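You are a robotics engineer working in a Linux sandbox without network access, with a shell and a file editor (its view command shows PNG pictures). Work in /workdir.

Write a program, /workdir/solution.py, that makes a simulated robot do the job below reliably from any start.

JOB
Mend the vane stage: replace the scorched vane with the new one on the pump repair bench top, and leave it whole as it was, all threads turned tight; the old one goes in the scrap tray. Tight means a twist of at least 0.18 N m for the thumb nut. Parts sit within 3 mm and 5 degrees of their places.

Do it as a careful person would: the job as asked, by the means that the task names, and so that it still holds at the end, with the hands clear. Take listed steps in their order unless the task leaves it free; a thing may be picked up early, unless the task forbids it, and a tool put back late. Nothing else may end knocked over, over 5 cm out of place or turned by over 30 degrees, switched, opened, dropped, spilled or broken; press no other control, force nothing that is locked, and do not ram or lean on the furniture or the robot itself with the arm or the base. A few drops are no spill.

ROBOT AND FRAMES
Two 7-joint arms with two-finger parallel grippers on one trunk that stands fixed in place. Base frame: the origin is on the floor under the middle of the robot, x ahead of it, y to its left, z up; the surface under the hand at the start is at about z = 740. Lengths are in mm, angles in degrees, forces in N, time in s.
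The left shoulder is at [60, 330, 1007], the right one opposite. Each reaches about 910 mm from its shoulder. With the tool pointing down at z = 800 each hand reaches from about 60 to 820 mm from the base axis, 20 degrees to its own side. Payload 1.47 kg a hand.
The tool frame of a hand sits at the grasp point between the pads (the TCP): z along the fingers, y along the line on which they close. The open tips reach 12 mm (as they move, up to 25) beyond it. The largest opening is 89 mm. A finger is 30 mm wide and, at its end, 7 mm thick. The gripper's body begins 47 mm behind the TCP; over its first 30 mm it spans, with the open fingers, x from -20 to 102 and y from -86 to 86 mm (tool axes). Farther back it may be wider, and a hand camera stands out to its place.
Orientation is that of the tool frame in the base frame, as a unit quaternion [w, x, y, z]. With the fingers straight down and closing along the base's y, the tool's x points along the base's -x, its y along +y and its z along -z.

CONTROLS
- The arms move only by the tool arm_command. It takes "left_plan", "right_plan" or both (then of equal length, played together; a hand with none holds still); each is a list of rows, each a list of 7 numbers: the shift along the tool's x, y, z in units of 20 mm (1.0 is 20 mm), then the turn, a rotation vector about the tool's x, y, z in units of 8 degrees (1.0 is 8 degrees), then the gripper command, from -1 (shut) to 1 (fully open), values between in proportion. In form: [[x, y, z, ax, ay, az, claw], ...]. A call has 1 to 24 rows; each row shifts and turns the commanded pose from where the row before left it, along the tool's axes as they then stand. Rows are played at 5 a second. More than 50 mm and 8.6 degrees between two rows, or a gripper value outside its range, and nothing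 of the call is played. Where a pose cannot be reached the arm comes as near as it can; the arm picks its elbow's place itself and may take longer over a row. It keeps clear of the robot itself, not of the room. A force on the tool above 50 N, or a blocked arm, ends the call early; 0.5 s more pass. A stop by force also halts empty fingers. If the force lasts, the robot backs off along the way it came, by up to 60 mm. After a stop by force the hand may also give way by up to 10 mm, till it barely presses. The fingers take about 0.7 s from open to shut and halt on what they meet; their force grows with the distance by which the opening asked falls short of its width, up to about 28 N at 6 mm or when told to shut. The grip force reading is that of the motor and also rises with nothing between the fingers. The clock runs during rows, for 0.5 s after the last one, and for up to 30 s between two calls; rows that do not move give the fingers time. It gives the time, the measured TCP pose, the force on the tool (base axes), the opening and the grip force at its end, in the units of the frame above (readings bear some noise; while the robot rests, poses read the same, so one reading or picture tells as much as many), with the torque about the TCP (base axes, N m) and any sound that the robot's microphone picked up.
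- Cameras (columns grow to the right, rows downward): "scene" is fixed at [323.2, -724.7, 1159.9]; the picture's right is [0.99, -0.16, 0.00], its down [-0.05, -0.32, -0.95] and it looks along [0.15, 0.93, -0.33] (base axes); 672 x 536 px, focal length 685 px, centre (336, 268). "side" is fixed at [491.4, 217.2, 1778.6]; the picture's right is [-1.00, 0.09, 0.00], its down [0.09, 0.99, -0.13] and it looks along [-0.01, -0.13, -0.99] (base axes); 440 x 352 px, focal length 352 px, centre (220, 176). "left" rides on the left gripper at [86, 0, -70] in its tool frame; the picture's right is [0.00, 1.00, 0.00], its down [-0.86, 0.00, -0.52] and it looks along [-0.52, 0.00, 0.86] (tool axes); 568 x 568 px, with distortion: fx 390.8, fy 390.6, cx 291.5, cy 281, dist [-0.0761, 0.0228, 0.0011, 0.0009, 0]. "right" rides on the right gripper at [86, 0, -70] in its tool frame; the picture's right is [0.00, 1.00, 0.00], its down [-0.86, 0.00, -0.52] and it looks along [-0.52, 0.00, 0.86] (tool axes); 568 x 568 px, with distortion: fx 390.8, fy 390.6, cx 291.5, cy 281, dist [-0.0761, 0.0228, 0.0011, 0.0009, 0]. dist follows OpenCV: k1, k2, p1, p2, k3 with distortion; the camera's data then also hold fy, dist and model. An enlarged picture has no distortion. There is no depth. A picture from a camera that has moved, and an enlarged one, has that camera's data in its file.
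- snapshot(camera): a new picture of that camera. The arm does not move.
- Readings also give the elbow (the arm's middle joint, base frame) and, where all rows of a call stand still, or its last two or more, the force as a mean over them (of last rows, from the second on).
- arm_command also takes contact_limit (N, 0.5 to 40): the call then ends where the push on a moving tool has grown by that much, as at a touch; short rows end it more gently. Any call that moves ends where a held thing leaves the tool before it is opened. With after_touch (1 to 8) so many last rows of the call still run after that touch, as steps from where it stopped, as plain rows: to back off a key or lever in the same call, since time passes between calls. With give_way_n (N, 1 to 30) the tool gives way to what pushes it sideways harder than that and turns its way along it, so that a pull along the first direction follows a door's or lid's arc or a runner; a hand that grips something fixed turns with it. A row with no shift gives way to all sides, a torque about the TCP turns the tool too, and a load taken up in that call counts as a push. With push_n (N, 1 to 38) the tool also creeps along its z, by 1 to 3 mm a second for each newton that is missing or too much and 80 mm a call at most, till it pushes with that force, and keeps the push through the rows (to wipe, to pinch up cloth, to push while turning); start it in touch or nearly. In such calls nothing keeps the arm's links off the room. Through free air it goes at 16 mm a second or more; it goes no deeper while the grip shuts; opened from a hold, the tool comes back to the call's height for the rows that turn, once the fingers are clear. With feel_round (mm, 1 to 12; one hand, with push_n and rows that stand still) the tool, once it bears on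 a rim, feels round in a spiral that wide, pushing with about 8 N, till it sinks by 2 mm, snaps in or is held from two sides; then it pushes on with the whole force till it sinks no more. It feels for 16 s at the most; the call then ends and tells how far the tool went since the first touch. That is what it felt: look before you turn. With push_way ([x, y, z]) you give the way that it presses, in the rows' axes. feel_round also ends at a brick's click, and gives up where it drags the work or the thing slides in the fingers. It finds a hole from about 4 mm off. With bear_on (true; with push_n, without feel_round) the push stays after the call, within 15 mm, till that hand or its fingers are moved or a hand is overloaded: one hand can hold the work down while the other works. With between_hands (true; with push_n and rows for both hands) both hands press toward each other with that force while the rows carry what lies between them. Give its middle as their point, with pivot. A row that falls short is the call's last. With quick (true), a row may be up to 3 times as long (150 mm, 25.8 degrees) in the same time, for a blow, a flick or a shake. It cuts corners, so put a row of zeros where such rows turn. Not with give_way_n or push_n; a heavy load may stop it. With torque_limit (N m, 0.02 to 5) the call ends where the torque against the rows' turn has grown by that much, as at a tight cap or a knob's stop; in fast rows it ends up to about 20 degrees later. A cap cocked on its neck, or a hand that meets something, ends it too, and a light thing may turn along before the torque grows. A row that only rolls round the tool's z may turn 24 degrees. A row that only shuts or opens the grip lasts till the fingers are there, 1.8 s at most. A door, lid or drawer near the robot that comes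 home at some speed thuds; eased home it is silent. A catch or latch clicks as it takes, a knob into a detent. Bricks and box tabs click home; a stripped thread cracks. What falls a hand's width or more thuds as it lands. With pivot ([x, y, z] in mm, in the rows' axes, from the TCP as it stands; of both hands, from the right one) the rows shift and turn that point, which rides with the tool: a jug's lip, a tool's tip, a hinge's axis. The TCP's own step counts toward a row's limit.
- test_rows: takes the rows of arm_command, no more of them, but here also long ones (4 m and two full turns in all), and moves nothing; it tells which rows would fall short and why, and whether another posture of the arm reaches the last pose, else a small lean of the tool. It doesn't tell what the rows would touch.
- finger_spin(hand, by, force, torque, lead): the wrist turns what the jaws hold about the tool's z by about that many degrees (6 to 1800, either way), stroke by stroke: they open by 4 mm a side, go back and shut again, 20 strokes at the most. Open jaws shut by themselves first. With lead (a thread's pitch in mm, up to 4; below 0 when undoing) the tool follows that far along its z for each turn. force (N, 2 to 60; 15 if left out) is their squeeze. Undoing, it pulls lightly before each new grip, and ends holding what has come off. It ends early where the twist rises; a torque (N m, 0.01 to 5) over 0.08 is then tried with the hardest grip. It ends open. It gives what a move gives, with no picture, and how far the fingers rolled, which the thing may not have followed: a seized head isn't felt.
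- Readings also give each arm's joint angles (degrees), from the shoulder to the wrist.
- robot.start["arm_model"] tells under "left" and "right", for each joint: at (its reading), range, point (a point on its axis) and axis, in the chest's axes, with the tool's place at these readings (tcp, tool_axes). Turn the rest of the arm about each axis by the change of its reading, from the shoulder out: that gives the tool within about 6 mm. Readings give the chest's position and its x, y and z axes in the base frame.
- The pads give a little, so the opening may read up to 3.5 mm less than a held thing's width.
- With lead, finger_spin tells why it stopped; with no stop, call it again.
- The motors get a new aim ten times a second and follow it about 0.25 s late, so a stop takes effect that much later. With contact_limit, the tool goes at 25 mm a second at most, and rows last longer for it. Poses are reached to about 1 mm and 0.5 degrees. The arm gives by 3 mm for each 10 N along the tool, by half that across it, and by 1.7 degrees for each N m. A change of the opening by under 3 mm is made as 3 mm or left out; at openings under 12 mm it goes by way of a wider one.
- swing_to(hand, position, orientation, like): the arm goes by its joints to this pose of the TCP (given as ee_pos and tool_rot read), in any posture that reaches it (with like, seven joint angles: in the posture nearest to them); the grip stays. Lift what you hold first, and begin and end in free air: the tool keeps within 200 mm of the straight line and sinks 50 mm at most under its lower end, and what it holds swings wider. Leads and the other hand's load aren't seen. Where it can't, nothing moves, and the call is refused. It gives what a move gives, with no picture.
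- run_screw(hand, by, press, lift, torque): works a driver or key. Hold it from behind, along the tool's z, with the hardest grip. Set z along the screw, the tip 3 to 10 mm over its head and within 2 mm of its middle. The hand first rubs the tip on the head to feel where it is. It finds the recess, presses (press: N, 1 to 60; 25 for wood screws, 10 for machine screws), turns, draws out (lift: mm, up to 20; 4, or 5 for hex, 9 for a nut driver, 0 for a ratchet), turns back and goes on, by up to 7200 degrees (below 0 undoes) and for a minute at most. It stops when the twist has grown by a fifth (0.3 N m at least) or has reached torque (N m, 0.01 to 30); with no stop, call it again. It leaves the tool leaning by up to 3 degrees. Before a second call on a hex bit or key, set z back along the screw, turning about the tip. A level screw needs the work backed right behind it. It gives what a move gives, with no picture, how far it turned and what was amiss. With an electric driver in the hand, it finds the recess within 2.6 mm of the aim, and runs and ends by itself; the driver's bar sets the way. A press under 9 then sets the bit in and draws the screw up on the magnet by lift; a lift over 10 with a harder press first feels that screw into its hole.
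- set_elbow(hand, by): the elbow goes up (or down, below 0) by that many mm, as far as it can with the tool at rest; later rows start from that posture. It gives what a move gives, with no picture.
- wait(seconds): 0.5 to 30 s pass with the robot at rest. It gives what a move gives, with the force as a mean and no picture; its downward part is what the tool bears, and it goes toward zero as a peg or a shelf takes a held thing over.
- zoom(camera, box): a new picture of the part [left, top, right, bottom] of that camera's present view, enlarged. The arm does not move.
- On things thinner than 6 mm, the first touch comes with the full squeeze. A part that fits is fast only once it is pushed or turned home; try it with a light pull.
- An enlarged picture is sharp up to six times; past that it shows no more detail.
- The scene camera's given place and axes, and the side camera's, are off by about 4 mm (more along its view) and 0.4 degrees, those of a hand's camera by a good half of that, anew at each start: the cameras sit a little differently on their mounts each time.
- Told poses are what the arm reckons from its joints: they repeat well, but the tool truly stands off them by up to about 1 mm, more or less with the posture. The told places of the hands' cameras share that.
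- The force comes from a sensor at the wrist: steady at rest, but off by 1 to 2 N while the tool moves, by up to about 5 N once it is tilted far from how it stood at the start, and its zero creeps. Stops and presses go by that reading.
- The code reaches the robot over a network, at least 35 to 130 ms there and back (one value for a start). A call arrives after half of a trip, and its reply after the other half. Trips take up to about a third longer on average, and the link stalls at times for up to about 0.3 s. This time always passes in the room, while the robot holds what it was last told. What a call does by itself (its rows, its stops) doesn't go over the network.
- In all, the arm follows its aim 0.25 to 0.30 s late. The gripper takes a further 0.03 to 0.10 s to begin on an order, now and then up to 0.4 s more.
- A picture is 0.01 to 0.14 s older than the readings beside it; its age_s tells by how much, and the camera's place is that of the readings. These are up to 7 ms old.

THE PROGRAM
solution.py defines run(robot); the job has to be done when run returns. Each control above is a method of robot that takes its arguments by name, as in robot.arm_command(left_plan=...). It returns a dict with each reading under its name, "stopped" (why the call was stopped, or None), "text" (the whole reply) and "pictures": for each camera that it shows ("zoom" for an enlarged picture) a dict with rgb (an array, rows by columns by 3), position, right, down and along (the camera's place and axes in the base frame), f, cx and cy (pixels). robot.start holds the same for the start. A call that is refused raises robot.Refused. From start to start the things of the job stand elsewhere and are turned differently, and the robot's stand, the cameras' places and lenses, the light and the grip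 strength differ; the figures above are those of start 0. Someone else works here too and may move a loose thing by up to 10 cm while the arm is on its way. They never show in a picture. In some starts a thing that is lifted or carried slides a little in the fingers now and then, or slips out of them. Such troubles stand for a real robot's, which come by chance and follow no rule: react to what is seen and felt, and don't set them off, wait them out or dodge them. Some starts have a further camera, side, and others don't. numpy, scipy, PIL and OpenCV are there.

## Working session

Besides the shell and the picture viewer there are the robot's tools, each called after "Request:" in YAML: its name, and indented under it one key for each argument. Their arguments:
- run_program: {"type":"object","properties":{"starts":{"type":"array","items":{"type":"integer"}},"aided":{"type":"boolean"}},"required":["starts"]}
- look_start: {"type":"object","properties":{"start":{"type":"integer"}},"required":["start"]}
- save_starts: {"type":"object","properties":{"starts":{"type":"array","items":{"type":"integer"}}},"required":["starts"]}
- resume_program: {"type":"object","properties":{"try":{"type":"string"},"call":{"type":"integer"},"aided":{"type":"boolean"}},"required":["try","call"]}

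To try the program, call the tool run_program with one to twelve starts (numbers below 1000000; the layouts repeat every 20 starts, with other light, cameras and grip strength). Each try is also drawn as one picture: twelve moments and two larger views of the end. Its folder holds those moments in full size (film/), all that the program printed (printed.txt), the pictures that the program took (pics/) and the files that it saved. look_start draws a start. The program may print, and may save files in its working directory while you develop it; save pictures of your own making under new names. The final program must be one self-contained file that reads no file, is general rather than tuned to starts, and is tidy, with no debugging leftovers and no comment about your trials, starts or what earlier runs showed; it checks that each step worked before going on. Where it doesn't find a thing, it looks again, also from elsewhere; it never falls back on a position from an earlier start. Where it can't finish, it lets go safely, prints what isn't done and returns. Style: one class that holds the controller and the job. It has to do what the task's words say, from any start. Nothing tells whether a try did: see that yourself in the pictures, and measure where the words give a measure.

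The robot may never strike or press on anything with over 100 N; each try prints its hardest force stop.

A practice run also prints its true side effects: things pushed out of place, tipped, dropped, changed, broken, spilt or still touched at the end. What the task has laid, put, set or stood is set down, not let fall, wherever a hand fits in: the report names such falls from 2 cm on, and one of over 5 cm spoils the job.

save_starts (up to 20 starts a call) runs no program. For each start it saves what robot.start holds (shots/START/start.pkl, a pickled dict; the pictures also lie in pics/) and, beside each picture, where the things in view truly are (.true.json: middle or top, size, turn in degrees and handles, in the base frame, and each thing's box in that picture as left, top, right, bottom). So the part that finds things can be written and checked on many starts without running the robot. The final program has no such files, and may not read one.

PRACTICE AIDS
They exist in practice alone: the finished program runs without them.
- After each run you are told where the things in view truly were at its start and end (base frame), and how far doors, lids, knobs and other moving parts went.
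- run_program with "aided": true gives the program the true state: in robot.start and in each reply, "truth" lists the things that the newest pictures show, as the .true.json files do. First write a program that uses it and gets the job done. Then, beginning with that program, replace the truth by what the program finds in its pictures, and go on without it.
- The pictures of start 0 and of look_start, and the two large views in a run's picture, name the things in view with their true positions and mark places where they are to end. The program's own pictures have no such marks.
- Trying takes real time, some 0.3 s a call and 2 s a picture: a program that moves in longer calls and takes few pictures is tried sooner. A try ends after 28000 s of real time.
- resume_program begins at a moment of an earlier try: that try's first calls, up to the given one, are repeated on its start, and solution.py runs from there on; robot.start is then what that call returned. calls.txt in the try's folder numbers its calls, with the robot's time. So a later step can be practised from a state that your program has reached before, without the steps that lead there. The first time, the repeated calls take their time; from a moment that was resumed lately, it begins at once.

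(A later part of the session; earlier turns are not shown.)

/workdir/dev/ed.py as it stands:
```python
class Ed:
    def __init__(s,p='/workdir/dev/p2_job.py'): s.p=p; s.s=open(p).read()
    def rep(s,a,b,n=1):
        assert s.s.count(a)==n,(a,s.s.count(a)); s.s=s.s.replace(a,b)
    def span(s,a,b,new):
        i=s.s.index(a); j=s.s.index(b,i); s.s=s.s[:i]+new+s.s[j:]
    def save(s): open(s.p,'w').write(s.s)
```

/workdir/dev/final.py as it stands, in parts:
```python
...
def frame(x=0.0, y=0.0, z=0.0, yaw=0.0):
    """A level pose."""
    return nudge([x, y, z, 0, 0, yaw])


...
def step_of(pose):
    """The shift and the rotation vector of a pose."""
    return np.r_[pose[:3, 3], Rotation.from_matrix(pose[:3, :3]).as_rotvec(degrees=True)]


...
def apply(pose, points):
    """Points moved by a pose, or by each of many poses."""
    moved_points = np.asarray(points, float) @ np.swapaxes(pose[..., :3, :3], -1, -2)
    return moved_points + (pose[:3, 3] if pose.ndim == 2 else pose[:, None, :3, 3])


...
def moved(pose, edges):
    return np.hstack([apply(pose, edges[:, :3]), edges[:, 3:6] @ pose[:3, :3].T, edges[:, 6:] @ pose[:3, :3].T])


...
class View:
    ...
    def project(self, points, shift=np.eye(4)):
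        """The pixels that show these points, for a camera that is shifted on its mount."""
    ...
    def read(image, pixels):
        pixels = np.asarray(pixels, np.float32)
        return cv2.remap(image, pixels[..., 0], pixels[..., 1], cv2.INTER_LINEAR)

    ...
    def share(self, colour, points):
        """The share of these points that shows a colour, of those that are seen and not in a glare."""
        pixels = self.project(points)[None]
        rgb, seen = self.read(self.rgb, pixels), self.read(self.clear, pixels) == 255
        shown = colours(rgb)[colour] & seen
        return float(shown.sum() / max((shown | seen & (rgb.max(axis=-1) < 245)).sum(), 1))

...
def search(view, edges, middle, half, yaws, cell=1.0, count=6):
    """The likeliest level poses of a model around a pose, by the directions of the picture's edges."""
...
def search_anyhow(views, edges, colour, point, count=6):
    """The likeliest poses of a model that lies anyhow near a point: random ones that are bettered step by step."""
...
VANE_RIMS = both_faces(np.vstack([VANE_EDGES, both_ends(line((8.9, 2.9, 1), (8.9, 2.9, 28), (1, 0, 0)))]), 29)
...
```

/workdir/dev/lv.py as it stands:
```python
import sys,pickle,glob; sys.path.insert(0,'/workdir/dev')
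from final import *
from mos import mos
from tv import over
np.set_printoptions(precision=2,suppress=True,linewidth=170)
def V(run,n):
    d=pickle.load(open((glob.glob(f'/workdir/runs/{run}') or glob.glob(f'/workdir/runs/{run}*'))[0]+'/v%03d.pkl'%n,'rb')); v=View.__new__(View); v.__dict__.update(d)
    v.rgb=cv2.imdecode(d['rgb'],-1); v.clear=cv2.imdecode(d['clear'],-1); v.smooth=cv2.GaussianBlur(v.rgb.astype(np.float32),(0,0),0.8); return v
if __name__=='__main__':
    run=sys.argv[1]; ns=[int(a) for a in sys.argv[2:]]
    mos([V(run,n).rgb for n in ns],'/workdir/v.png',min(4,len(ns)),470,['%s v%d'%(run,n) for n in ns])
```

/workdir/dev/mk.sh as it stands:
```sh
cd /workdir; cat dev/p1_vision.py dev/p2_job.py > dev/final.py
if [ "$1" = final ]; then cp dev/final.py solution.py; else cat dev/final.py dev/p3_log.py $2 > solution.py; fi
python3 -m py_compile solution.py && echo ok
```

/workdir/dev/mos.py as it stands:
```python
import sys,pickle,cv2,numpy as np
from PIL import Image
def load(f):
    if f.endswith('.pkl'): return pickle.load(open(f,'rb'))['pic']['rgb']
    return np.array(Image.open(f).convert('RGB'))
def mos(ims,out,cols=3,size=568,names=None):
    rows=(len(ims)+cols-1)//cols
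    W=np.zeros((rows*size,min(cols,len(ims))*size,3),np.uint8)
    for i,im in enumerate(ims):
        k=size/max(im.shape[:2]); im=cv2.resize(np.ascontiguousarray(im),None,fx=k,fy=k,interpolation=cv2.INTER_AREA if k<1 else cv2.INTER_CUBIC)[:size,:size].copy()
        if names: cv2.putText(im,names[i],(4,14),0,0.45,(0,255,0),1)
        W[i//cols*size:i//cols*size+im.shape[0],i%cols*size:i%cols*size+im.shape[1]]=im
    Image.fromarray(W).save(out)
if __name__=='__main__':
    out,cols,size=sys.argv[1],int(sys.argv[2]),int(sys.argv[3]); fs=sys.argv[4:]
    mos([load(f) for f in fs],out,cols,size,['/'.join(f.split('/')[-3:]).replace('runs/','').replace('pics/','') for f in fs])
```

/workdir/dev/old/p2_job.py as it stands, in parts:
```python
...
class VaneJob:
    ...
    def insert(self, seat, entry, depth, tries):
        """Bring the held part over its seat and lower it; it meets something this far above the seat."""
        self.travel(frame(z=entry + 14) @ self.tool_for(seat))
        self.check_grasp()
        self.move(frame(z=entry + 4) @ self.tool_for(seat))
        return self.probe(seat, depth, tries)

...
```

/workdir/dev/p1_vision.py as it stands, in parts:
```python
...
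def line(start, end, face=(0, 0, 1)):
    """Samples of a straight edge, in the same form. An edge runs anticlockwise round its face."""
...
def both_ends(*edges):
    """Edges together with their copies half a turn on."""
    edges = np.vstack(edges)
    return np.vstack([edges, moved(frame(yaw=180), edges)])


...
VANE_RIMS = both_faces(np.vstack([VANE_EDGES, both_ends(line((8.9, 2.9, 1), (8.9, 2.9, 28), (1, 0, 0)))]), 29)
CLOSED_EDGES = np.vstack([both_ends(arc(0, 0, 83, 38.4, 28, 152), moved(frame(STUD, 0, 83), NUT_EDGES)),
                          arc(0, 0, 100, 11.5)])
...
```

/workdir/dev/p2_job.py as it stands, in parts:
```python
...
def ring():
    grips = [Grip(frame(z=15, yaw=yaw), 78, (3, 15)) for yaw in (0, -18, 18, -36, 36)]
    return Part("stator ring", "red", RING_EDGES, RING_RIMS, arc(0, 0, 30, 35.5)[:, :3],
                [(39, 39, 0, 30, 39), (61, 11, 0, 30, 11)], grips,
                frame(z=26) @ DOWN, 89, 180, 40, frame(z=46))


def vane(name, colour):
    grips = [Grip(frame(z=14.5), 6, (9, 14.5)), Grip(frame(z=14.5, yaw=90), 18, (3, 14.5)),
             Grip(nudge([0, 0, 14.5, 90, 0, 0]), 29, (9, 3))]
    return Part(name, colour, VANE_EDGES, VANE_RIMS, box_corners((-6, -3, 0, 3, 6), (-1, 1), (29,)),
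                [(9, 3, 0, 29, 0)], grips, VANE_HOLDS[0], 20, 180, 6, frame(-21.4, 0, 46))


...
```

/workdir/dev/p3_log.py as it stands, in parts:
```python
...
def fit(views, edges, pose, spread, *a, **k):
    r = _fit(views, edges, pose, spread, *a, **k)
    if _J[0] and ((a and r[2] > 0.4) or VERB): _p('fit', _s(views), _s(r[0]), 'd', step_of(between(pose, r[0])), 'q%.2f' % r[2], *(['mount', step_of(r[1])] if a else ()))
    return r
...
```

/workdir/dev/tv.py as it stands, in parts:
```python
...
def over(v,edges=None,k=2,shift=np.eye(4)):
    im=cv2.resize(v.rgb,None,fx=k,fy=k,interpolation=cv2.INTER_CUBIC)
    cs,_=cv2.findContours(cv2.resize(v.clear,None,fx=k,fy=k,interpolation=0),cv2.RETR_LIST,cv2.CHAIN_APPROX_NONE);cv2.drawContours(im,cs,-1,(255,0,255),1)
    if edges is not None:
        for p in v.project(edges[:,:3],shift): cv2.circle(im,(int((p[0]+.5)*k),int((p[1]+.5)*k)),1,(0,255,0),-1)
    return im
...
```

```bash
cd /workdir; grep -n "DROPPED" -A45 runs/040_start34/log.txt | cut -c1-200 | head -75
```

```text
49: 307.3   ! DROPPED stator ring d191 at rel [-121.03  165.05   37.35]
50- 307.3  ! park Lost 
51- 307.3  > recover right stator ring
52- 307.3   > seek right stator ring
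53- 327.3    likely_points (v24,v25,v26,v27) stator ring [326.02 215.36 777.05] = ([362.02 173.36 753.7 ],[359.02  92.36 745.7 ],[365.02 254.36 753.7 ])
54- 346.9    pose_in (v28,v29,v30,v31) stator ring [362.02 173.36 753.7 ] = <361.5 173.2 739.7 y-94.7>
55- 353.0  part_in v32 stator ring <361.5 173.2 739.7 y85.3> 18 = <361.3 173.0 739.7 y85.4>
56- 353.0 > take_out_vane right
57- 363.7   UNWIND [116.7, 31.0, -155.4, 126.1, 12.7, 83.0, -133.9] -> [-29.6, -27.5, -0.9, 126.4, 0.0, 81.3, -120.7] <349.8 501.1 1067.9 y-90.2 t-0.0,-0.3>
58- 378.4  find_slot scorched vane = <446.2 29.8 785.9 y89.9>
59- 380.6  vane_at scorched vane <446.2 29.8 785.9 y89.9> = <446.2 30.3 785.9 y89.8>
60- 386.3  feel_to <446.2 21.4 837.3 y89.8 t0.1,31.2> = 0.15 at <445.9 21.4 837.4 y89.5 t0.4,31.2> F [1.2, -0.1, 1.6] w 19.7
61- 388.2  close_on scorched vane <446.2 30.3 785.9 y89.8> grip6 = True at <445.8 21.4 837.5 y89.5 t0.4,31.2> F [1.2, -0.3, 2.2] w 6.1
62- 390.3   feel_to <446.2 21.4 870.3 y89.8 t0.1,31.2> 14 = 0.01 at <445.6 21.9 870.3 y89.5 t0.4,31.2> F [1.0, 0.2, 1.6] w 6.1
63- 390.3  lift = True
64- 390.3  > scrap left
65- 395.2   TRUE scorched vane [  3.5   6.6 -37.3] -120.0 1 [1017.0, 1046.0]
66- 408.3   feel_to <618.1 240.4 765.3 y60.0 t15.6,27.0> = 31.90 at <618.5 240.1 797.2 y59.8 t15.7,26.8> F [0.6, 0.0, 1.8] w 6.1
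67- 408.3   > release left <623.0 247.6 745.6 y59.7>
68- 416.3   tray_in v37 <622.6 248.1 739.9 y88.5> = <623.9 249.1 739.9 y88.5>
69- 417.6  scrapped = True
70- 417.6 > put_in_vane left
71- 434.3  find_slot new vane = <446.8 28.3 785.7 y89.8>
72- 436.5  vane_at new vane <446.8 28.3 785.7 y89.8> = None
73- 440.1  part_in v42 new vane <507.6 -199.7 743.5 y89.7> 18 = <507.1 -200.2 743.6 y89.3>
74- 447.2  feel_to <507.0 -208.7 794.9 y89.3 t0.4,31.2> = -0.69 at <506.3 -208.6 794.2 y88.9 t0.4,31.2> F [0.5, 0.2, -0.6] w 20.1
75- 450.8  close_on new vane <507.1 -200.2 743.6 y89.3> grip6 = True at <507.0 -209.1 794.4 y88.9 t0.4,31.2> F [0.5, 0.1, -0.5] w 6.1
76- 453.1   feel_to <506.8 -231.1 829.5 y89.3 t0.4,31.2> 14 = -0.46 at <506.7 -231.8 829.6 y88.9 t0.4,31.2> F [0.5, 0.1, -0.8] w 6.1
77- 453.1  lift = True
78- 453.1  > into_slot right <446.8 28.3 785.7 y89.8>
79- 460.6   feel_to <445.9 19.5 833.5 y89.8 t0.1,31.2> 3 = 3.05 at <445.9 19.4 836.6 y89.8 t-0.0,31.0> F [0.5, 0.1, -0.1] w 6.1
80- 460.6   > release right <446.8 28.3 785.7 y89.8>
81- 466.2  vane_at new vane <446.8 28.3 785.7 y89.8> = <446.4 28.2 785.7 y91.1>
82- 466.2 > put_on right stator ring
83- 469.9  part_in v44 stator ring <361.3 173.0 739.7 y85.4> 18 = <361.1 172.9 739.5 y85.4>
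84- 476.8  feel_to <361.1 172.9 765.5 y85.4> = -0.11 at <360.3 172.4 765.4 y85.1> F [0.3, -0.1, -0.1] w 88.7
85- 481.8  close_on stator ring <361.1 172.9 739.5 y85.4> grip78 = True at <360.3 172.5 766.0 y85.1> F [-0.2, -0.4, 0.2] w 77.9
86- 483.1   feel_to <361.1 172.9 779.5 y85.4> 14 = -0.55 at <360.7 172.4 780.1 y85.1> F [0.2, -0.1, -2.2] w 77.9
87- 483.1  lift = True
88- 483.1  > onto_studs right <447.0 50.3 785.7 y89.8>
89: 485.1   ! DROPPED stator ring d135 at rel [-15.23  19.99 102.62]
90- 485.1  ! onto_studs Lost 
91- 487.4  seen_at stator ring <447.0 50.3 785.7 y89.8> (1,1,1,1,1,1) = None
92- 487.4  > take_off right stator ring
93- 487.4   > recover right stator ring
94- 487.4    > seek right stator ring
95- 506.1     likely_points (v46,v47,v48,v49) stator ring [431.81  70.3  842.32] = ([320.81 130.3  761.7 ],[248.81  91.3  745.7 ],[254.81 178.3  745.7 ])
96- 525.9     pose_in (v50,v51,v52,v53) stator ring [320.81 130.3  761.7 ] = <316.4 126.3 739.7 y-135.9>
97- 533.1   part_in v54 stator ring <316.4 126.3 739.7 y44.1> 18 = None
98- 534.6   part_in v55 stator ring <316.4 126.3 739.7 y44.1> 18 = None
99- 534.6   > recover right stator ring
100- 534.6    > seek right stator ring
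101- 553.8     likely_points (v56,v57,v58,v59) stator ring [316.43 126.25 739.7 ] = ([316.43 126.25 761.7 ],[379.43 177.25 753.7 ],[253.43  75.25 753.7 ])
102- 573.3     pose_in (v60,v61,v62,v63) stator ring [316.43 126.25 761.7 ] = <316.5 126.1 739.7 y-136.0>
103- 579.5   part_in v64 stator ring <316.5 126.1 739.7 y44.0> 18 = None
104- 581.2   part_in v65 stator ring <316.5 126.1 739.7 y44.0> 18 = None
105- 581.2   > recover right stator ring
106- 581.2    > seek right stator ring
107- 600.6     likely_points (v66,v67,v68,v69) stator ring [316.5  126.08 739.7 ] = ([316.5  126.08 761.7 ],[379.5  177.08 761.7 ],[253.5   75.08 753.7 ])
108- 620.0     pose_in (v70,v71,v72,v73) stator ring [316.5  126.08 761.7 ] = <316.4 126.1 739.7 y-135.9>
109- 626.7   part_in v74 stator ring <316.4 126.1 739.7 y44.1> 18 = None
110- 628.3   part_in v75 stator ring <316.4 126.1 739.7 y44.1> 18 = None
111- 628.3   > recover right stator ring
112- 628.3    > seek right stator ring
113- 647.5     likely_points (v76,v77,v78,v79) stator ring [316.38 126.15 739.7 ] = ([316.38 126.15 761.7 ],[379.38 177.15 761.7 ],[253.38  75.15 753.7 ])
114- 666.8     pose_in (v80,v81,v82,v83) stator ring [316.38 126.15 761.7 ] = <316.5 126.1 739.7 y44.0>
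115- 673.1   part_in v84 stator ring <316.5 126.1 739.7 y44.0> 18 = None
116- 674.7   part_in v85 stator ring <316.5 126.1 739.7 y44.0> 18 = None
117- 674.7   > recover right stator ring
118- 674.7    > seek right stator ring
119- 693.8     likely_points (v86,v87,v88,v89) stator ring [316.48 126.06 739.7 ] = ([316.48 126.06 761.7 ],[379.48 177.06 761.7 ],[253.48  75.06 753.7 ])
120- 713.3     pose_in (v90,v91,v92,v93) stator ring [316.48 126.06 761.7 ] = <316.4 126.1 739.7 y-135.9>
121- 719.6   part_in v94 stator ring <316.4 126.1 739.7 y44.1> 18 = None
122- 721.2   part_in v95 stator ring <316.4 126.1 739.7 y44.1> 18 = None
123- 721.2   > recover right stator ring
```

```bash
cd /workdir; grep -n "DROPPED new" -A50 runs/040_start38/log.txt | cut -c1-200 | head -64
```

```text
121: 544.7   ! DROPPED new vane d171 at rel [  18.7  -105.41   67.37]
122- 544.7  ! into_slot Lost 
123- 548.5  vane_at new vane <445.8 -71.1 786.4 y90.3> = None
124- 548.5  > recover right new vane
125- 548.5   > seek right new vane
126- 566.4    likely_points (v55,v56,v57,v58) new vane [ 464.39 -154.47  807.77] = ([ 461.39 -259.47  746.4 ],[479.39  85.53 746.4 ],[455.39 -28.47 842.4 ])
127- 585.3    pose_in (v59,v60,v61,v62) new vane [ 461.39 -259.47  746.4 ] = <458.8 -277.9 749.4 y0.9 t4.5,57.1>
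128- 585.3   > pick_up right new vane
129- 585.3    best_hold new vane = (grip6,<461.0 -248.1 776.0 y85.5 t-2.2,-28.6>)
130- 594.1    feel_to <462.7 -225.7 815.0 y85.5 t-2.2,-28.6> = -0.40 at <463.0 -226.4 814.6 y85.6 t-1.7,-28.5> F [-0.3, -0.5, 1.0] w 15.5
131- 597.4    feel_to <461.0 -249.1 774.3 y85.5 t-2.2,-28.6> = -0.26 at <461.9 -249.7 774.3 y85.6 t-1.7,-28.5> F [-0.5, -0.5, 1.3] w 15.5
132- 598.3    close_on new vane <458.8 -277.9 749.4 y0.9 t4.5,57.1> grip6 = True at <461.5 -248.8 774.2 y85.6 t-1.7,-28.5> F [-0.5, -0.4, 1.3] w 6.0
133- 600.5     feel_to <462.4 -229.7 808.1 y85.5 t-2.2,-28.6> 14 = 0.46 at <462.6 -230.1 807.8 y85.6 t-1.7,-28.5> F [-0.6, -0.8, 0.8] w 6.0
134- 600.5    lift = True
135- 600.5   pick_up = True
136- 600.5   > park right right
137- 608.6    feel_to <414.4 -253.8 765.5 y85.5 t3.9,49.5> = 3.79 at <414.9 -254.3 769.3 y85.9 t4.0,49.7> F [0.8, 0.0, 0.4] w 6.0
138- 608.6    > release right <416.2 -229.4 740.4 y85.6>
139- 614.9  vane_at new vane <445.8 -71.1 786.4 y90.3> = None
140- 617.8  part_in v64 new vane <416.2 -229.4 740.4 y85.6> 18 = None
141- 617.8  > recover right new vane
142- 617.8   > seek right new vane
143- 635.8    likely_points (v65,v66,v67,v68) new vane [ 416.22 -229.41  740.4 ] = ([ 416.22 -229.41  754.4 ],[449.22  70.59 754.4 ],[419.22 -52.41 842.4 ])
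144- 654.2    pose_in (v69,v70,v71,v72) new vane [ 416.22 -229.41  754.4 ] = <416.9 -229.3 740.4 y-94.3>
145- 659.3  vane_at new vane <445.8 -71.1 786.4 y90.3> = None
146- 662.4  part_in v74 new vane <416.9 -229.3 740.4 y85.7> 18 = None
147- 662.4  > recover right new vane
148- 662.4   > seek right new vane
149- 679.9    likely_points (v75,v76,v77,v78) new vane [ 416.93 -229.3   740.4 ] = ([ 416.93 -229.3   746.4 ],[419.93 -52.3  842.4 ],[449.93  79.7  746.4 ])
150- 698.2    pose_in (v79,v80,v81,v82) new vane [ 416.93 -229.3   746.4 ] = <417.0 -229.3 740.4 y-94.3>
151- 703.3  vane_at new vane <445.8 -71.1 786.4 y90.3> = None
152- 706.5  part_in v84 new vane <417.0 -229.3 740.4 y85.7> 18 = None
153- 706.5  > recover right new vane
154- 706.5   > seek right new vane
155- 724.1    likely_points (v85,v86,v87,v88) new vane [ 416.98 -229.31  740.4 ] = ([ 416.98 -229.31  754.4 ],[449.98  79.69 746.4 ],[419.98 -52.31 842.4 ])
156- 742.5    pose_in (v89,v90,v91,v92) new vane [ 416.98 -229.31  754.4 ] = <416.9 -229.4 740.4 y85.3>
157- 747.6  vane_at new vane <445.8 -71.1 786.4 y90.3> = None
158- 750.6  part_in v94 new vane <416.9 -229.4 740.4 y85.3> 18 = None
159- 750.6  > recover right new vane
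160- 750.6   > seek right new vane
161- 768.3    likely_points (v95,v96,v97,v98) new vane [ 416.92 -229.41  740.4 ] = ([ 416.92 -229.41  746.4 ],[449.92  70.59 754.4 ],[419.92 -52.41 842.4 ])
162- 786.6    pose_in (v99,v100,v101,v102) new vane [ 416.92 -229.41  746.4 ] = <416.9 -229.3 740.4 y-94.0>
163- 791.7  vane_at new vane <445.8 -71.1 786.4 y90.3> = None
164- 794.7  part_in v104 new vane <416.9 -229.3 740.4 y86.0> 18 = None
165- 794.7  > recover right new vane
166- 794.7   > seek right new vane
167- 812.2    likely_points (v105,v106,v107,v108) new vane [ 416.92 -229.28  740.4 ] = ([ 416.92 -229.28  754.4 ],[449.92  79.72 746.4 ],[419.92 -55.28 842.4 ])
168- 830.1    pose_in (v109,v110,v111,v112) new vane [ 416.92 -229.28  754.4 ] = <416.8 -229.6 740.4 y-94.8>
169- 835.2  vane_at new vane <445.8 -71.1 786.4 y90.3> = None
170- 838.2  part_in v114 new vane <416.8 -229.6 740.4 y85.2> 18 = None
171- 838.2  > recover right new vane
```

```bash
cd /workdir; cat > /tmp/t.py <<'E'
import sys; sys.path.insert(0,'/workdir/dev')
from lv import *
ims=[]
for r,n,part,pose in (('040_start34',54,ring(),frame(316.4,126.3,739.7,44.1)),('040_start38',64,vane('n','orange'),frame(416.9,-229.3,740.4,85.7))):
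    v=V(r,n)
    print([ (t['name'],t.get('centre'),t.get('yaw'),t.get('tilt')) for t in v.truth if t['name'] in('vane','stator ring')])
    p,_,s=fit([v],part.edges,pose,(3,3,.3,0,0,5)); print(step_of(p),s,v.share(part.colour,apply(p,part.face)))
    for g in search(v,part.edges,frame(*pose[:3,3]),18,range(0,180,6)):
        q,_,s=fit([v],part.edges,g,(3,3,.3,0,0,5)); print('  ',step_of(g),step_of(q),s,v.share(part.colour,apply(q,part.face)))
    ims.append(over(v,moved(p,part.edges)))
mos(ims,'/workdir/v.png',2,640)
E
python3 /tmp/t.py
```

```text
[('vane', [446.0, 29.0, 800.0], -90.0, 0), ('vane', [446.0, 71.0, 800.0], -90.0, 0), ('stator ring', [315.0, 126.0, 760.0], -136.0, 176)]
[316.8  126.79 741.08   0.     0.    44.06] 0.4746376811594203 1.0
   [315.4 126.3 739.7   0.    0.   42. ] [316.8  126.81 741.13   0.     0.    44.05] 0.4746376811594203 1.0
   [311.4 119.3 739.7   0.    0.   42. ] [311.49 121.07 740.01   0.     0.    42.64] 0.27898550724637683 0.7747747747747747
   [322.4 121.3 739.7   0.    0.   54. ] [322.48 121.87 740.55   0.     0.    52.64] 0.2717391304347826 0.7407407407407407
   [311.4 133.3 739.7   0.    0.   36. ] [312.25 132.5  740.88   0.     0.    35.69] 0.2427536231884058 0.7027027027027027
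   [303.4 125.3 739.7   0.    0.   54. ] [304.77 124.51 740.39   0.     0.    52.02] 0.17391304347826086 0.4594594594594595
   [323.4 129.3 739.7   0.    0.   42. ] [322.64 129.17 739.6    0.     0.    42.57] 0.17753623188405798 0.8288288288288288
[('vane', [417.0, -230.0, 754.0], -94.0, 0), ('vane', [446.0, -29.0, 800.0], -90.0, 0), ('stator ring', [296.0, 40.0, 755.0], -90.0, 0)]
[ 416.45 -229.5   740.36    0.      0.     86.13] 1.0 0.0
   [ 416.9 -229.3  740.4    0.     0.    90. ] [ 416.45 -229.5   740.35    0.      0.     86.21] 1.0 0.0
   [ 423.9 -225.3  740.4    0.     0.    90. ] [ 422.77 -225.23  740.4     0.      0.     86.46] 0.35714285714285715 0.0
   [ 422.9 -235.3  740.4    0.     0.    90. ] [ 422.08 -235.24  740.4     0.      0.     85.95] 0.2857142857142857 0.0
   [ 408.9 -231.3  740.4    0.     0.    84. ] [ 410.3  -231.39  740.4     0.      0.     86.43] 0.35714285714285715 0.0
   [ 429.9 -231.3  740.4    0.     0.    84. ] [ 429.52 -231.27  740.4     0.      0.     85.87] 0.2619047619047619 0.0
   [ 410.9 -223.3  740.4    0.     0.    78. ] [ 410.9  -223.3   740.4     0.      0.     85.13] 0.2857142857142857 0.0
```

View /workdir/v.png

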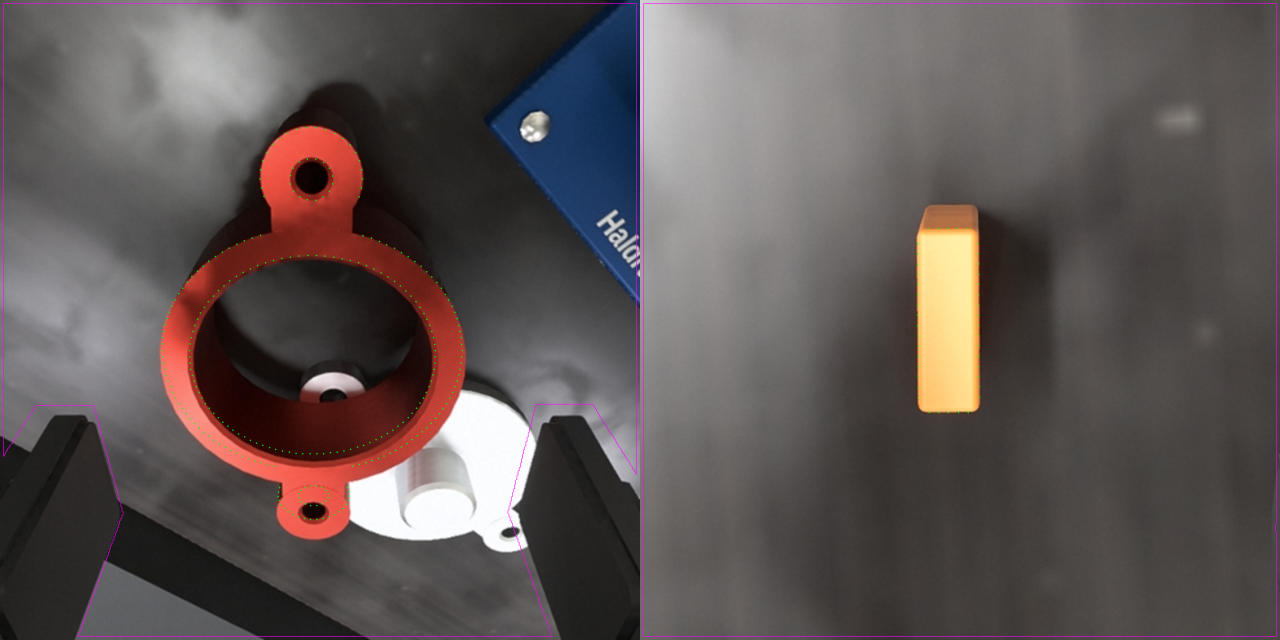

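```bash
cd /workdir; for r in 29 27; do echo == $r; grep -E "DROPPED|pose_in|scrapped|> (recover|pick_up|draw_out|turn_over|flip|scrap)|pick_up =|best_hold|part_in.*None|SHORT" runs/040_start$r/log.txt | cut -c1-150; done
```

```text
== 29
 344.9  > scrap left
 348.2   ! DROPPED scorched vane d257 at rel [ 14.8  243.37  41.08]
 355.2  scrapped = False
 400.4   pose_in (v35,v36,v37,v38) scorched vane [557.66  86.95 753.8 ] = <555.8 101.0 748.3 y-63.0 t3.2,-57.2>
 407.6  scrapped = False
 407.6  > pick_up left scorched vane
 407.6   best_hold scorched vane = (grip29,<546.1 86.1 768.7 y3.2 t0.0,-0.6>)
 422.5  pick_up = True
 422.5  > scrap left
 424.1   ! DROPPED scorched vane d82 at rel [ 19.39 286.77  46.74]
 430.3  scrapped = False
 476.0   pose_in (v48,v49,v50,v51) scorched vane [565.24 115.35 745.8 ] = None
 494.0   pose_in (v52,v53,v54,v55) scorched vane [553.24 142.35 793.8 ] = None
 512.0   pose_in (v56,v57,v58,v59) scorched vane [583.24 139.35 793.8 ] = None
 559.0   pose_in (v64,v65,v66,v67) scorched vane [ 295.86 -340.42  746.  ] = None
 601.2   pose_in (v72,v73,v74,v75) scorched vane [559.86 117.58 746.  ] = None
 620.7   pose_in (v76,v77,v78,v79) scorched vane [538.86 138.58 794.  ] = None
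 639.8   pose_in (v80,v81,v82,v83) scorched vane [298.86  63.58 746.  ] = None
 681.2   pose_in (v88,v89,v90,v91) scorched vane [559.86 104.58 754.  ] = <569.0 127.3 745.4 y141.8 t-36.0,-44.5>
 686.1   TRAVEL SHORT <568.2 200.6 930.0 y171.0> at <553.6 163.2 944.6 y171.1> J [40.5, 65.4, 25.3, 20.6, -23.0, 95.8, -121.9]
 688.5  scrapped = False
 688.5  > pick_up right scorched vane
 688.5   best_hold scorched vane = (grip18,<549.8 112.5 770.7 y51.8 t10.4,-8.2>)
 706.2  pick_up = False
 710.2   TRAVEL SHORT <567.9 201.9 930.0 y51.8> at <560.1 173.9 909.0 y51.5 t3.7,-3.0> J [46.7, 65.9, 0.9, 24.5, -5.6, 89.2, -4.4]
 712.6  scrapped = False
 768.9   pose_in (v101,v102,v103,v104) scorched vane [575.01 109.26 745.8 ] = <563.4 117.8 742.9 y52.2 t45.3,-35.1>
 776.1  scrapped = False
 776.1  > pick_up left scorched vane
 776.1   best_hold scorched vane = (grip29,<570.3 103.0 764.7 y52.2>)
 796.5  pick_up = True
 796.5  > scrap left
 798.2   ! DROPPED scorched vane d76 at rel [ 11.45 310.4   41.05]
 804.3  scrapped = True
1027.3  > recover right thumb nut
1066.3    pose_in (v128,v129,v130,v131) thumb nut [508.03 109.29 762.  ] = <506.9 108.3 740.0 y-172.0>
1066.3   > pick_up right thumb nut
1066.3    best_hold thumb nut = (grip25,<498.7 101.8 766.0 y38.0>)
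1087.8   pick_up = True
== 27
  62.6 part_in v13 new vane <657.5 -199.7 744.3 y0.0> 150 = None
 284.0   ! DROPPED end cover d49 at rel [-48.88 -19.95 102.38]
 284.0  > recover right end cover
 320.9    pose_in (v26,v27,v28,v29) end cover [428.59  21.32 746.3 ] = None
 338.6    pose_in (v30,v31,v32,v33) end cover [597.47  50.28 830.3 ] = <597.4 50.2 816.0 y90.1>
 338.6   > pick_up right end cover
 338.6    best_hold end cover = (grip25,<588.2 45.0 852.1 y30.1>)
 363.4   pick_up = True
 431.9  > scrap left
 433.1   ! DROPPED scorched vane d35 at rel [ -5.21   6.08 101.8 ]
 433.1  scrapped = False
 446.6  > scrap left
 462.5  scrapped = True
 494.9   ! DROPPED new vane d119 at rel [  26.97 -134.51   38.47]
 499.0  > recover right new vane
 536.2    pose_in (v54,v55,v56,v57) new vane [ 621.44 -147.23  746.3 ] = <625.0 -138.9 743.1 y-25.8 t-25.0,-51.6>
 536.2   > pick_up right new vane
 536.2    best_hold new vane = (grip18,<623.6 -140.8 770.3 y63.6 t-11.8,-26.1>)
 552.8   pick_up = True
 572.8  part_in v59 new vane <568.1 -158.6 740.3 y-176.4> 18 = None
 572.8  > recover right new vane
 609.0    pose_in (v64,v65,v66,v67) new vane [ 568.12 -158.62  746.3 ] = <567.4 -158.0 740.3 y3.6>
 618.8  part_in v69 new vane <567.4 -158.0 740.3 y-176.4> 18 = None
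 618.8  > recover right new vane
 654.7    pose_in (v74,v75,v76,v77) new vane [ 567.39 -158.    746.3 ] = <567.3 -158.0 740.3 y-176.4>
 664.4  part_in v79 new vane <567.3 -158.0 740.3 y-176.4> 18 = None
 664.4  > recover right new vane
 700.4    pose_in (v84,v85,v86,v87) new vane [ 567.29 -157.96  746.3 ] = <567.5 -157.9 740.3 y-176.2>
 710.1  part_in v89 new vane <567.5 -157.9 740.3 y-176.2> 18 = None
 710.1  > recover right new vane
 746.1    pose_in (v94,v95,v96,v97) new vane [ 567.49 -157.94  746.3 ] = <567.2 -157.8 740.3 y3.5>
```

```bash
cd /workdir; cat > /tmp/t.py <<'E'
import sys; sys.path.insert(0,'/workdir/dev')
from lv import *
ims=[]
part=vane('n','orange')
for r,n,pose in (('040_start27',59,frame(567.4,-158,740.3,3.6)),):
    v=V(r,n)
    print([ (t['name'],t.get('centre'),t.get('yaw'),t.get('tilt')) for t in v.truth if t['name'] in('vane',)])
    p,_,s=fit([v],part.edges,pose,(3,3,.3,0,0,5)); print(step_of(p),s,v.share(part.colour,apply(p,part.face)), v.read(v.rgb,v.project(apply(p,part.face))[None])[0][::3])
    ims.append(v.rgb)
ims.append(V('040_start27',13).rgb)
for n in (48,49,50,51,88,89): 
    v=V('040_start29',n); ims.append(v.rgb)
print([ (t['name'],t.get('centre'),t.get('yaw'),t.get('tilt')) for t in v.truth if 'vane' in t['name']])
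mos(ims,'/workdir/v.png',4,380)
E
python3 /tmp/t.py
```

```text
[]
[ 568.07 -157.83  740.25    0.      0.      4.53] 1.0 0.0 [[254 226 152]
 [255 228 152]
 [254 225 149]
 [255 231 153]]
[('vane', [606.0, -350.0, 758.0], -90.0, 0), ('vane', [546.0, -79.0, 800.0], -90.0, 0), ('scorched vane', [561.0, 118.0, 743.0], -129.0, 90), ('vane stage leaflet', [756.0, -170.0, 873.0], -91.0, 0)]
```

View /workdir/v.png

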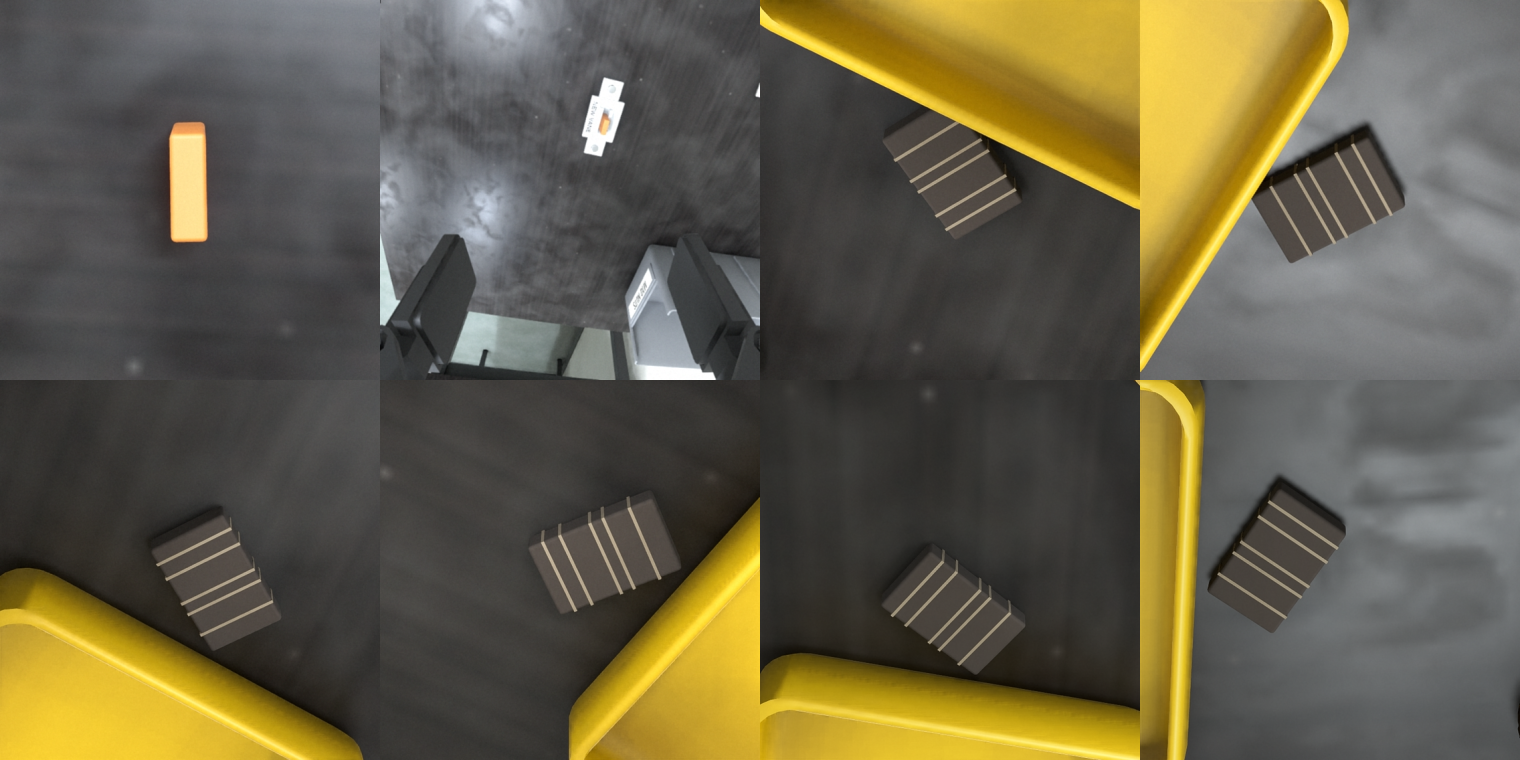

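```bash
cd /workdir; cat > /tmp/t.py <<'E'
import sys; sys.path.insert(0,'/workdir/dev')
from lv import *
import glob,re
ims=[];lab=[]
for r in sorted(glob.glob('/workdir/runs/0*')):
    try: L=open(r+'/log.txt').read()
    except Exception: continue
    m=re.findall(r'pose_in \(v(\d+),v\d+,v\d+,v(\d+)\) scorched vane .* = <',L)
    if m:
        n=int(m[0][1]); 
        try: v=V(r.split('/')[-1],n)
        except Exception: continue
        ims.append(v.rgb); lab.append(r.split('/')[-1]+' v%d'%n)
print(len(ims),lab)
mos(ims[-12:],'/workdir/v.png',6,260,lab[-12:])
E
python3 /tmp/t.py
```

```text
7 ['027_start6 v8', '029_start9 v8', '030_start6 v8', '031_start9 v8', '040_start21 v46', '040_start29 v38', '040_start37 v51']
```

View /workdir/v.png

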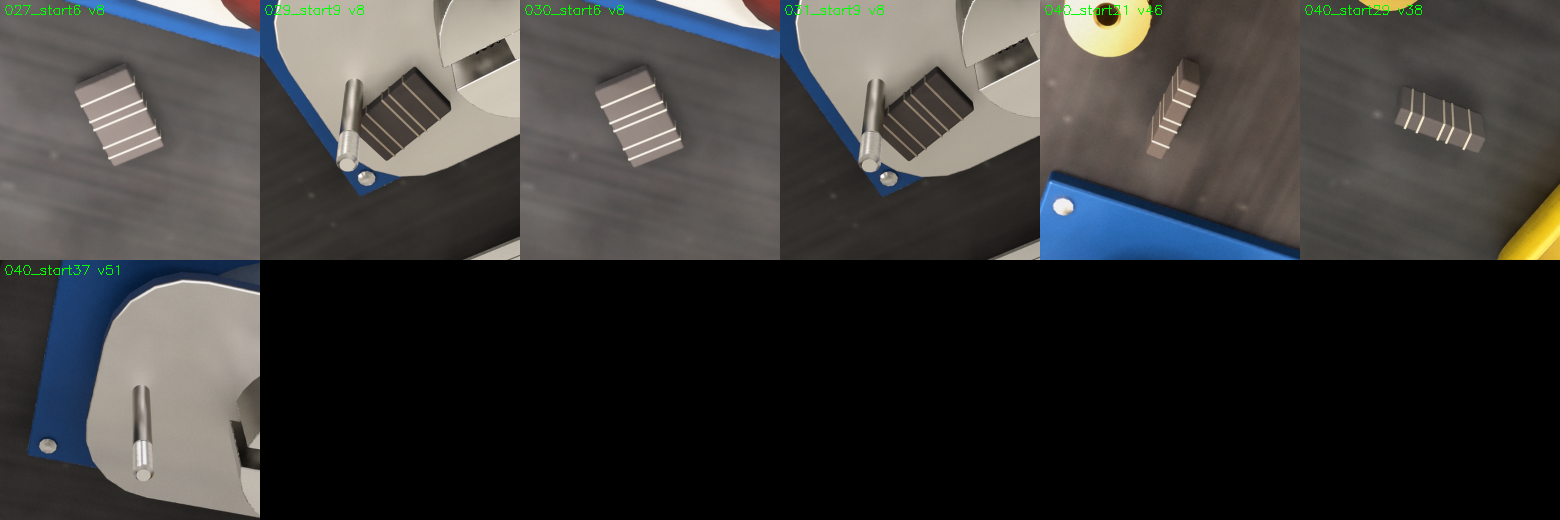

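```bash
cd /workdir; grep -E "DROPPED|pose_in|likely" runs/040_start37/log.txt | cut -c1-190; cat > /tmp/t.py <<'E'
import sys; sys.path.insert(0,'/workdir/dev')
from lv import *
for r,ns,pt in (('027_start6',range(5,9),None),('040_start29',range(101,105),(561,118,743))):
    vs=[V(r,n) for n in ns]
    tr=[t for v in vs for t in (v.truth or []) if t['name']=='scorched vane']
    pt=np.array(tr[0]['centre']) if tr else pt
    fits=[fit(vs,VANE_RIMS,g,(2,2,2,5,5,5),reaches=(2,1.2,.7)) for g in search_anyhow(vs,VANE_RIMS,'dark',np.array(pt,float))]
    p,_,s=max(fits,key=lambda r:r[2]); print(s,apply(p,(0,0,14.5)),pt)
    zs=np.arange(-1,30,0.1); side=np.sign(p[2,1])*3.1
    for v in vs:
        pts=np.array([[(x,side,z) for z in zs] for x in range(-6,7,2)],float)
        b=v.read(v.smooth,v.project(apply(p,pts))).mean(axis=(0,2))
        pk=[round(zs[i],1) for i in range(3,len(zs)-3) if b[i]==b[i-3:i+4].max() and b[i]>np.median(b)+20]
        print(pk)
E
python3 /tmp/t.py
```

```text
 146.2   ! DROPPED thumb nut d101 at rel [ -31.13 -150.4    38.1 ]
 166.9    likely_points (v17,v18,v19,v20) thumb nut [413.06 -50.58 778.1 ] = ([425.06 -20.58 746.  ],[692.06 -92.58 762.  ],[ 728.06 -101.58  746.  ])
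 185.1    pose_in (v21,v22,v23,v24) thumb nut [425.06 -20.58 746.  ] = <422.8 -19.7 740.0 y-131.4>
 370.1   ! DROPPED scorched vane d243 at rel [110.63 144.04 247.92]
 399.5   likely_points (v40,v41,v42,v43) scorched vane [556.94 243.09 988.42] = ([598.94 141.09 746.5 ],[436.94  42.09 802.5 ],[409.94   6.09 762.5 ])
 420.3   pose_in (v44,v45,v46,v47) scorched vane [598.94 141.09 746.5 ] = None
 438.9   pose_in (v48,v49,v50,v51) scorched vane [436.94  42.09 802.5 ] = <448.2 42.4 784.6 y98.2 t-1.2,1.7>
 484.0   likely_points (v53,v54,v55,v56) scorched vane [448.19  42.23 784.56] = ([598.19 141.23 746.5 ],[442.19 144.23 818.5 ],[541.19 123.23 802.5 ])
 505.5   pose_in (v57,v58,v59,v60) scorched vane [598.19 141.23 746.5 ] = <594.0 143.1 740.5 y-146.3>
 551.2   likely_points (v62,v63,v64,v65) scorched vane [594.   143.09 740.5 ] = ([597.   140.09 746.5 ])
 571.7   pose_in (v66,v67,v68,v69) scorched vane [597.   140.09 746.5 ] = <593.6 143.0 740.5 y34.3>
 614.6   likely_points (v71,v72,v73,v74) scorched vane [593.63 143.03 740.5 ] = ([596.63 140.03 746.5 ])
 635.3   pose_in (v75,v76,v77,v78) scorched vane [596.63 140.03 746.5 ] = <594.8 143.3 744.3 y-143.8 t-3.1,-0.0>
0.8125 [587.82 -16.9  742.84] [588. -16. 743.]
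[np.float64(3.9), np.float64(7.9), np.float64(14.9), np.float64(17.9), np.float64(24.0)]
[np.float64(3.4), np.float64(7.5), np.float64(14.5), np.float64(17.6), np.float64(23.6)]
[np.float64(3.4), np.float64(7.4), np.float64(14.4), np.float64(17.3), np.float64(23.3)]
[np.float64(3.9), np.float64(7.8), np.float64(14.7), np.float64(17.7), np.float64(23.6)]
0.5451388888888888 [569.7  109.05 732.62] [575. 109. 743.]
[np.float64(27.6)]
[np.float64(19.1), np.float64(28.5)]
[np.float64(2.0), np.float64(10.1), np.float64(23.0), np.float64(28.0), np.float64(28.6)]
[np.float64(16.7), np.float64(17.3), np.float64(18.0), np.float64(19.4), np.float64(20.0), np.float64(20.6), np.float64(21.3), np.float64(22.6)]
```

```bash
cd /workdir; python3 - <<'E'
import sys; sys.path.insert(0,'dev')
from ed import Ed
e=Ed('dev/p1_vision.py')
e.rep('''CLOSED_EDGES = np''','''SCORE_LINES = both_ends(*(line((-9, 3, z), (9, 3, z), (0, 1, 0)) for z in (3.6, 7.6, 14.6, 17.6, 23.6)),
                        *(line((9, -3, z), (9, 3, z), (1, 0, 0)) for z in (3.6, 7.6, 14.6, 17.6, 23.6)))
CLOSED_EDGES = np''')
e.save()
E
sh dev/mk.sh; cat > dev/t7.py <<'E'
import sys; sys.path.insert(0,'/workdir/dev')
from lv import *
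import glob,re,time
cases=[]
for r in sorted(glob.glob('/workdir/runs/0*')):
    try: L=open(r+'/log.txt').read()
    except Exception: continue
    if r.split('/')[-1][:3] in ('030','031'): continue
    for a,b,pt in re.findall(r'pose_in \(v(\d+),v\d+,v\d+,v(\d+)\) scorched vane \[(.*?)\] = ',L):
        cases.append((r.split('/')[-1],int(a),np.array(pt.split(),float)))
M=np.vstack([VANE_RIMS,SCORE_LINES])
def job(c):
    r,a,pt=c
    vs=[V(r,n) for n in range(a,a+4)]
    tr=[t for v in vs for t in (v.truth or []) if t['name']=='scorched vane']
    out='%s v%d pt %s true %s'%(r,a,pt.round(),(tr[0]['centre'],tr[0]['yaw'],tr[0]['tilt']) if tr else None)
    for m in (VANE_RIMS,M):
        fits=[fit(vs,m,g,(2,2,2,5,5,5),reaches=(2,1.2,.7)) for g in search_anyhow(vs,m,'dark',pt)]
        p,_,s=max(fits,key=lambda r:r[2]); out+=' | %.2f %s t%.0f'%(s,apply(p,(0,0,14.5)).round(),np.degrees(np.arccos(abs(p[2,2]))))
    return out
from multiprocessing import Pool
for o in Pool(2).map(job,cases): print(o)
E
OMP_NUM_THREADS=1 python3 dev/t7.py
```

```text
ok
027_start6 v5 pt [591. -13. 745.] true ([588.0, -16.0, 743.0], 131.0, 90) | 0.81 [588. -17. 743.] t88 | 0.46 [599.  -9. 749.] t10
027_start6 v13 pt [592. -11. 745.] true ([588.0, -16.0, 743.0], 131.0, 90) | 0.88 [588. -17. 743.] t89 | 0.43 [599.  -8. 747.] t15
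027_start6 v21 pt [592. -29. 745.] true ([597.0, -26.0, 743.0], 139.0, 90) | 0.93 [597. -26. 743.] t89 | 0.37 [587. -35. 736.] t16
027_start6 v29 pt [591. -28. 745.] true ([597.0, -26.0, 743.0], 139.0, 90) | 0.94 [597. -26. 743.] t89 | 0.50 [606. -16. 747.] t16
029_start9 v5 pt [ 561. -144.  794.] true ([561.0, -141.0, 789.0], 13.0, 90) | 0.92 [ 560. -141.  789.] t90 | 0.76 [ 560. -141.  789.] t89
029_start9 v13 pt [ 560. -143.  786.] true ([561.0, -141.0, 789.0], 13.0, 90) | 0.89 [ 560. -141.  789.] t90 | 0.78 [ 560. -141.  789.] t89
029_start9 v21 pt [ 563. -145.  794.] true ([561.0, -141.0, 789.0], 13.0, 90) | 0.93 [ 560. -141.  789.] t90 | 0.80 [ 560. -141.  789.] t89
029_start9 v29 pt [ 561. -143.  794.] true ([561.0, -141.0, 789.0], 13.0, 90) | 0.87 [ 560. -141.  789.] t89 | 0.76 [ 560. -141.  789.] t90
040_start21 v43 pt [516. 176. 763.] true ([516.0, 177.0, 749.0], 87.0, 90) | 0.85 [516. 177. 749.] t90 | 0.81 [516. 177. 750.] t89
040_start29 v35 pt [558.  87. 754.] true ([557.0, 86.0, 749.0], -87.0, 90) | 0.83 [557.  86. 748.] t89 | 0.79 [557.  87. 748.] t90
040_start29 v48 pt [565. 115. 746.] true ([561.0, 118.0, 743.0], -129.0, 90) | 0.50 [564. 119. 747.] t25 | 0.78 [561. 118. 743.] t90
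040_start29 v52 pt [553. 142. 794.] true ([561.0, 118.0, 743.0], -129.0, 90) | 0.29 [563. 125. 767.] t51 | 0.19 [547. 119. 791.] t40
040_start29 v56 pt [583. 139. 794.] true ([561.0, 118.0, 743.0], -129.0, 90) | 0.28 [574. 119. 778.] t18 | 0.27 [575. 120. 775.] t20
040_start29 v64 pt [ 296. -340.  746.] true ([561.0, 118.0, 743.0], -129.0, 90) | 0.34 [ 296. -343.  729.] t90 | 0.28 [ 300. -333.  740.] t18
040_start29 v72 pt [560. 118. 746.] true ([561.0, 118.0, 743.0], -129.0, 90) | 0.41 [564. 113. 747.] t80 | 0.54 [565. 117. 745.] t21
040_start29 v76 pt [539. 139. 794.] true ([561.0, 118.0, 743.0], -129.0, 90) | 0.30 [540. 122. 780.] t40 | 0.21 [538. 115. 798.] t56
040_start29 v80 pt [299.  64. 746.] true ([561.0, 118.0, 743.0], -129.0, 90) | 0.31 [298.  61. 729.] t89 | 0.20 [303.  59. 746.] t25
040_start29 v88 pt [560. 105. 754.] true ([561.0, 118.0, 743.0], -129.0, 90) | 0.46 [559. 115. 746.] t84 | 0.56 [564. 117. 746.] t20
040_start29 v101 pt [575. 109. 746.] true ([575.0, 109.0, 743.0], -128.0, 90) | 0.79 [575. 109. 743.] t90 | 0.79 [575. 109. 743.] t89
040_start37 v44 pt [599. 141. 746.] true ([592.0, 147.0, 743.0], 36.0, 90) | 0.64 [589. 151. 731.] t1 | 0.81 [593. 146. 743.] t83
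040_start37 v48 pt [437.  42. 802.] true ([592.0, 147.0, 743.0], 36.0, 90) | 0.46 [448.  43. 799.] t2 | 0.42 [447.  43. 808.] t90
040_start37 v57 pt [598. 141. 746.] true ([592.0, 147.0, 743.0], 36.0, 90) | 0.61 [590. 151. 732.] t2 | 0.83 [593. 146. 743.] t90
040_start37 v66 pt [597. 140. 746.] true ([592.0, 147.0, 743.0], 36.0, 90) | 0.60 [589. 151. 732.] t3 | 0.79 [592. 146. 744.] t84
040_start37 v75 pt [597. 140. 746.] true ([592.0, 147.0, 743.0], 36.0, 90) | 0.87 [593. 146. 744.] t90 | 0.84 [593. 146. 743.] t89
```

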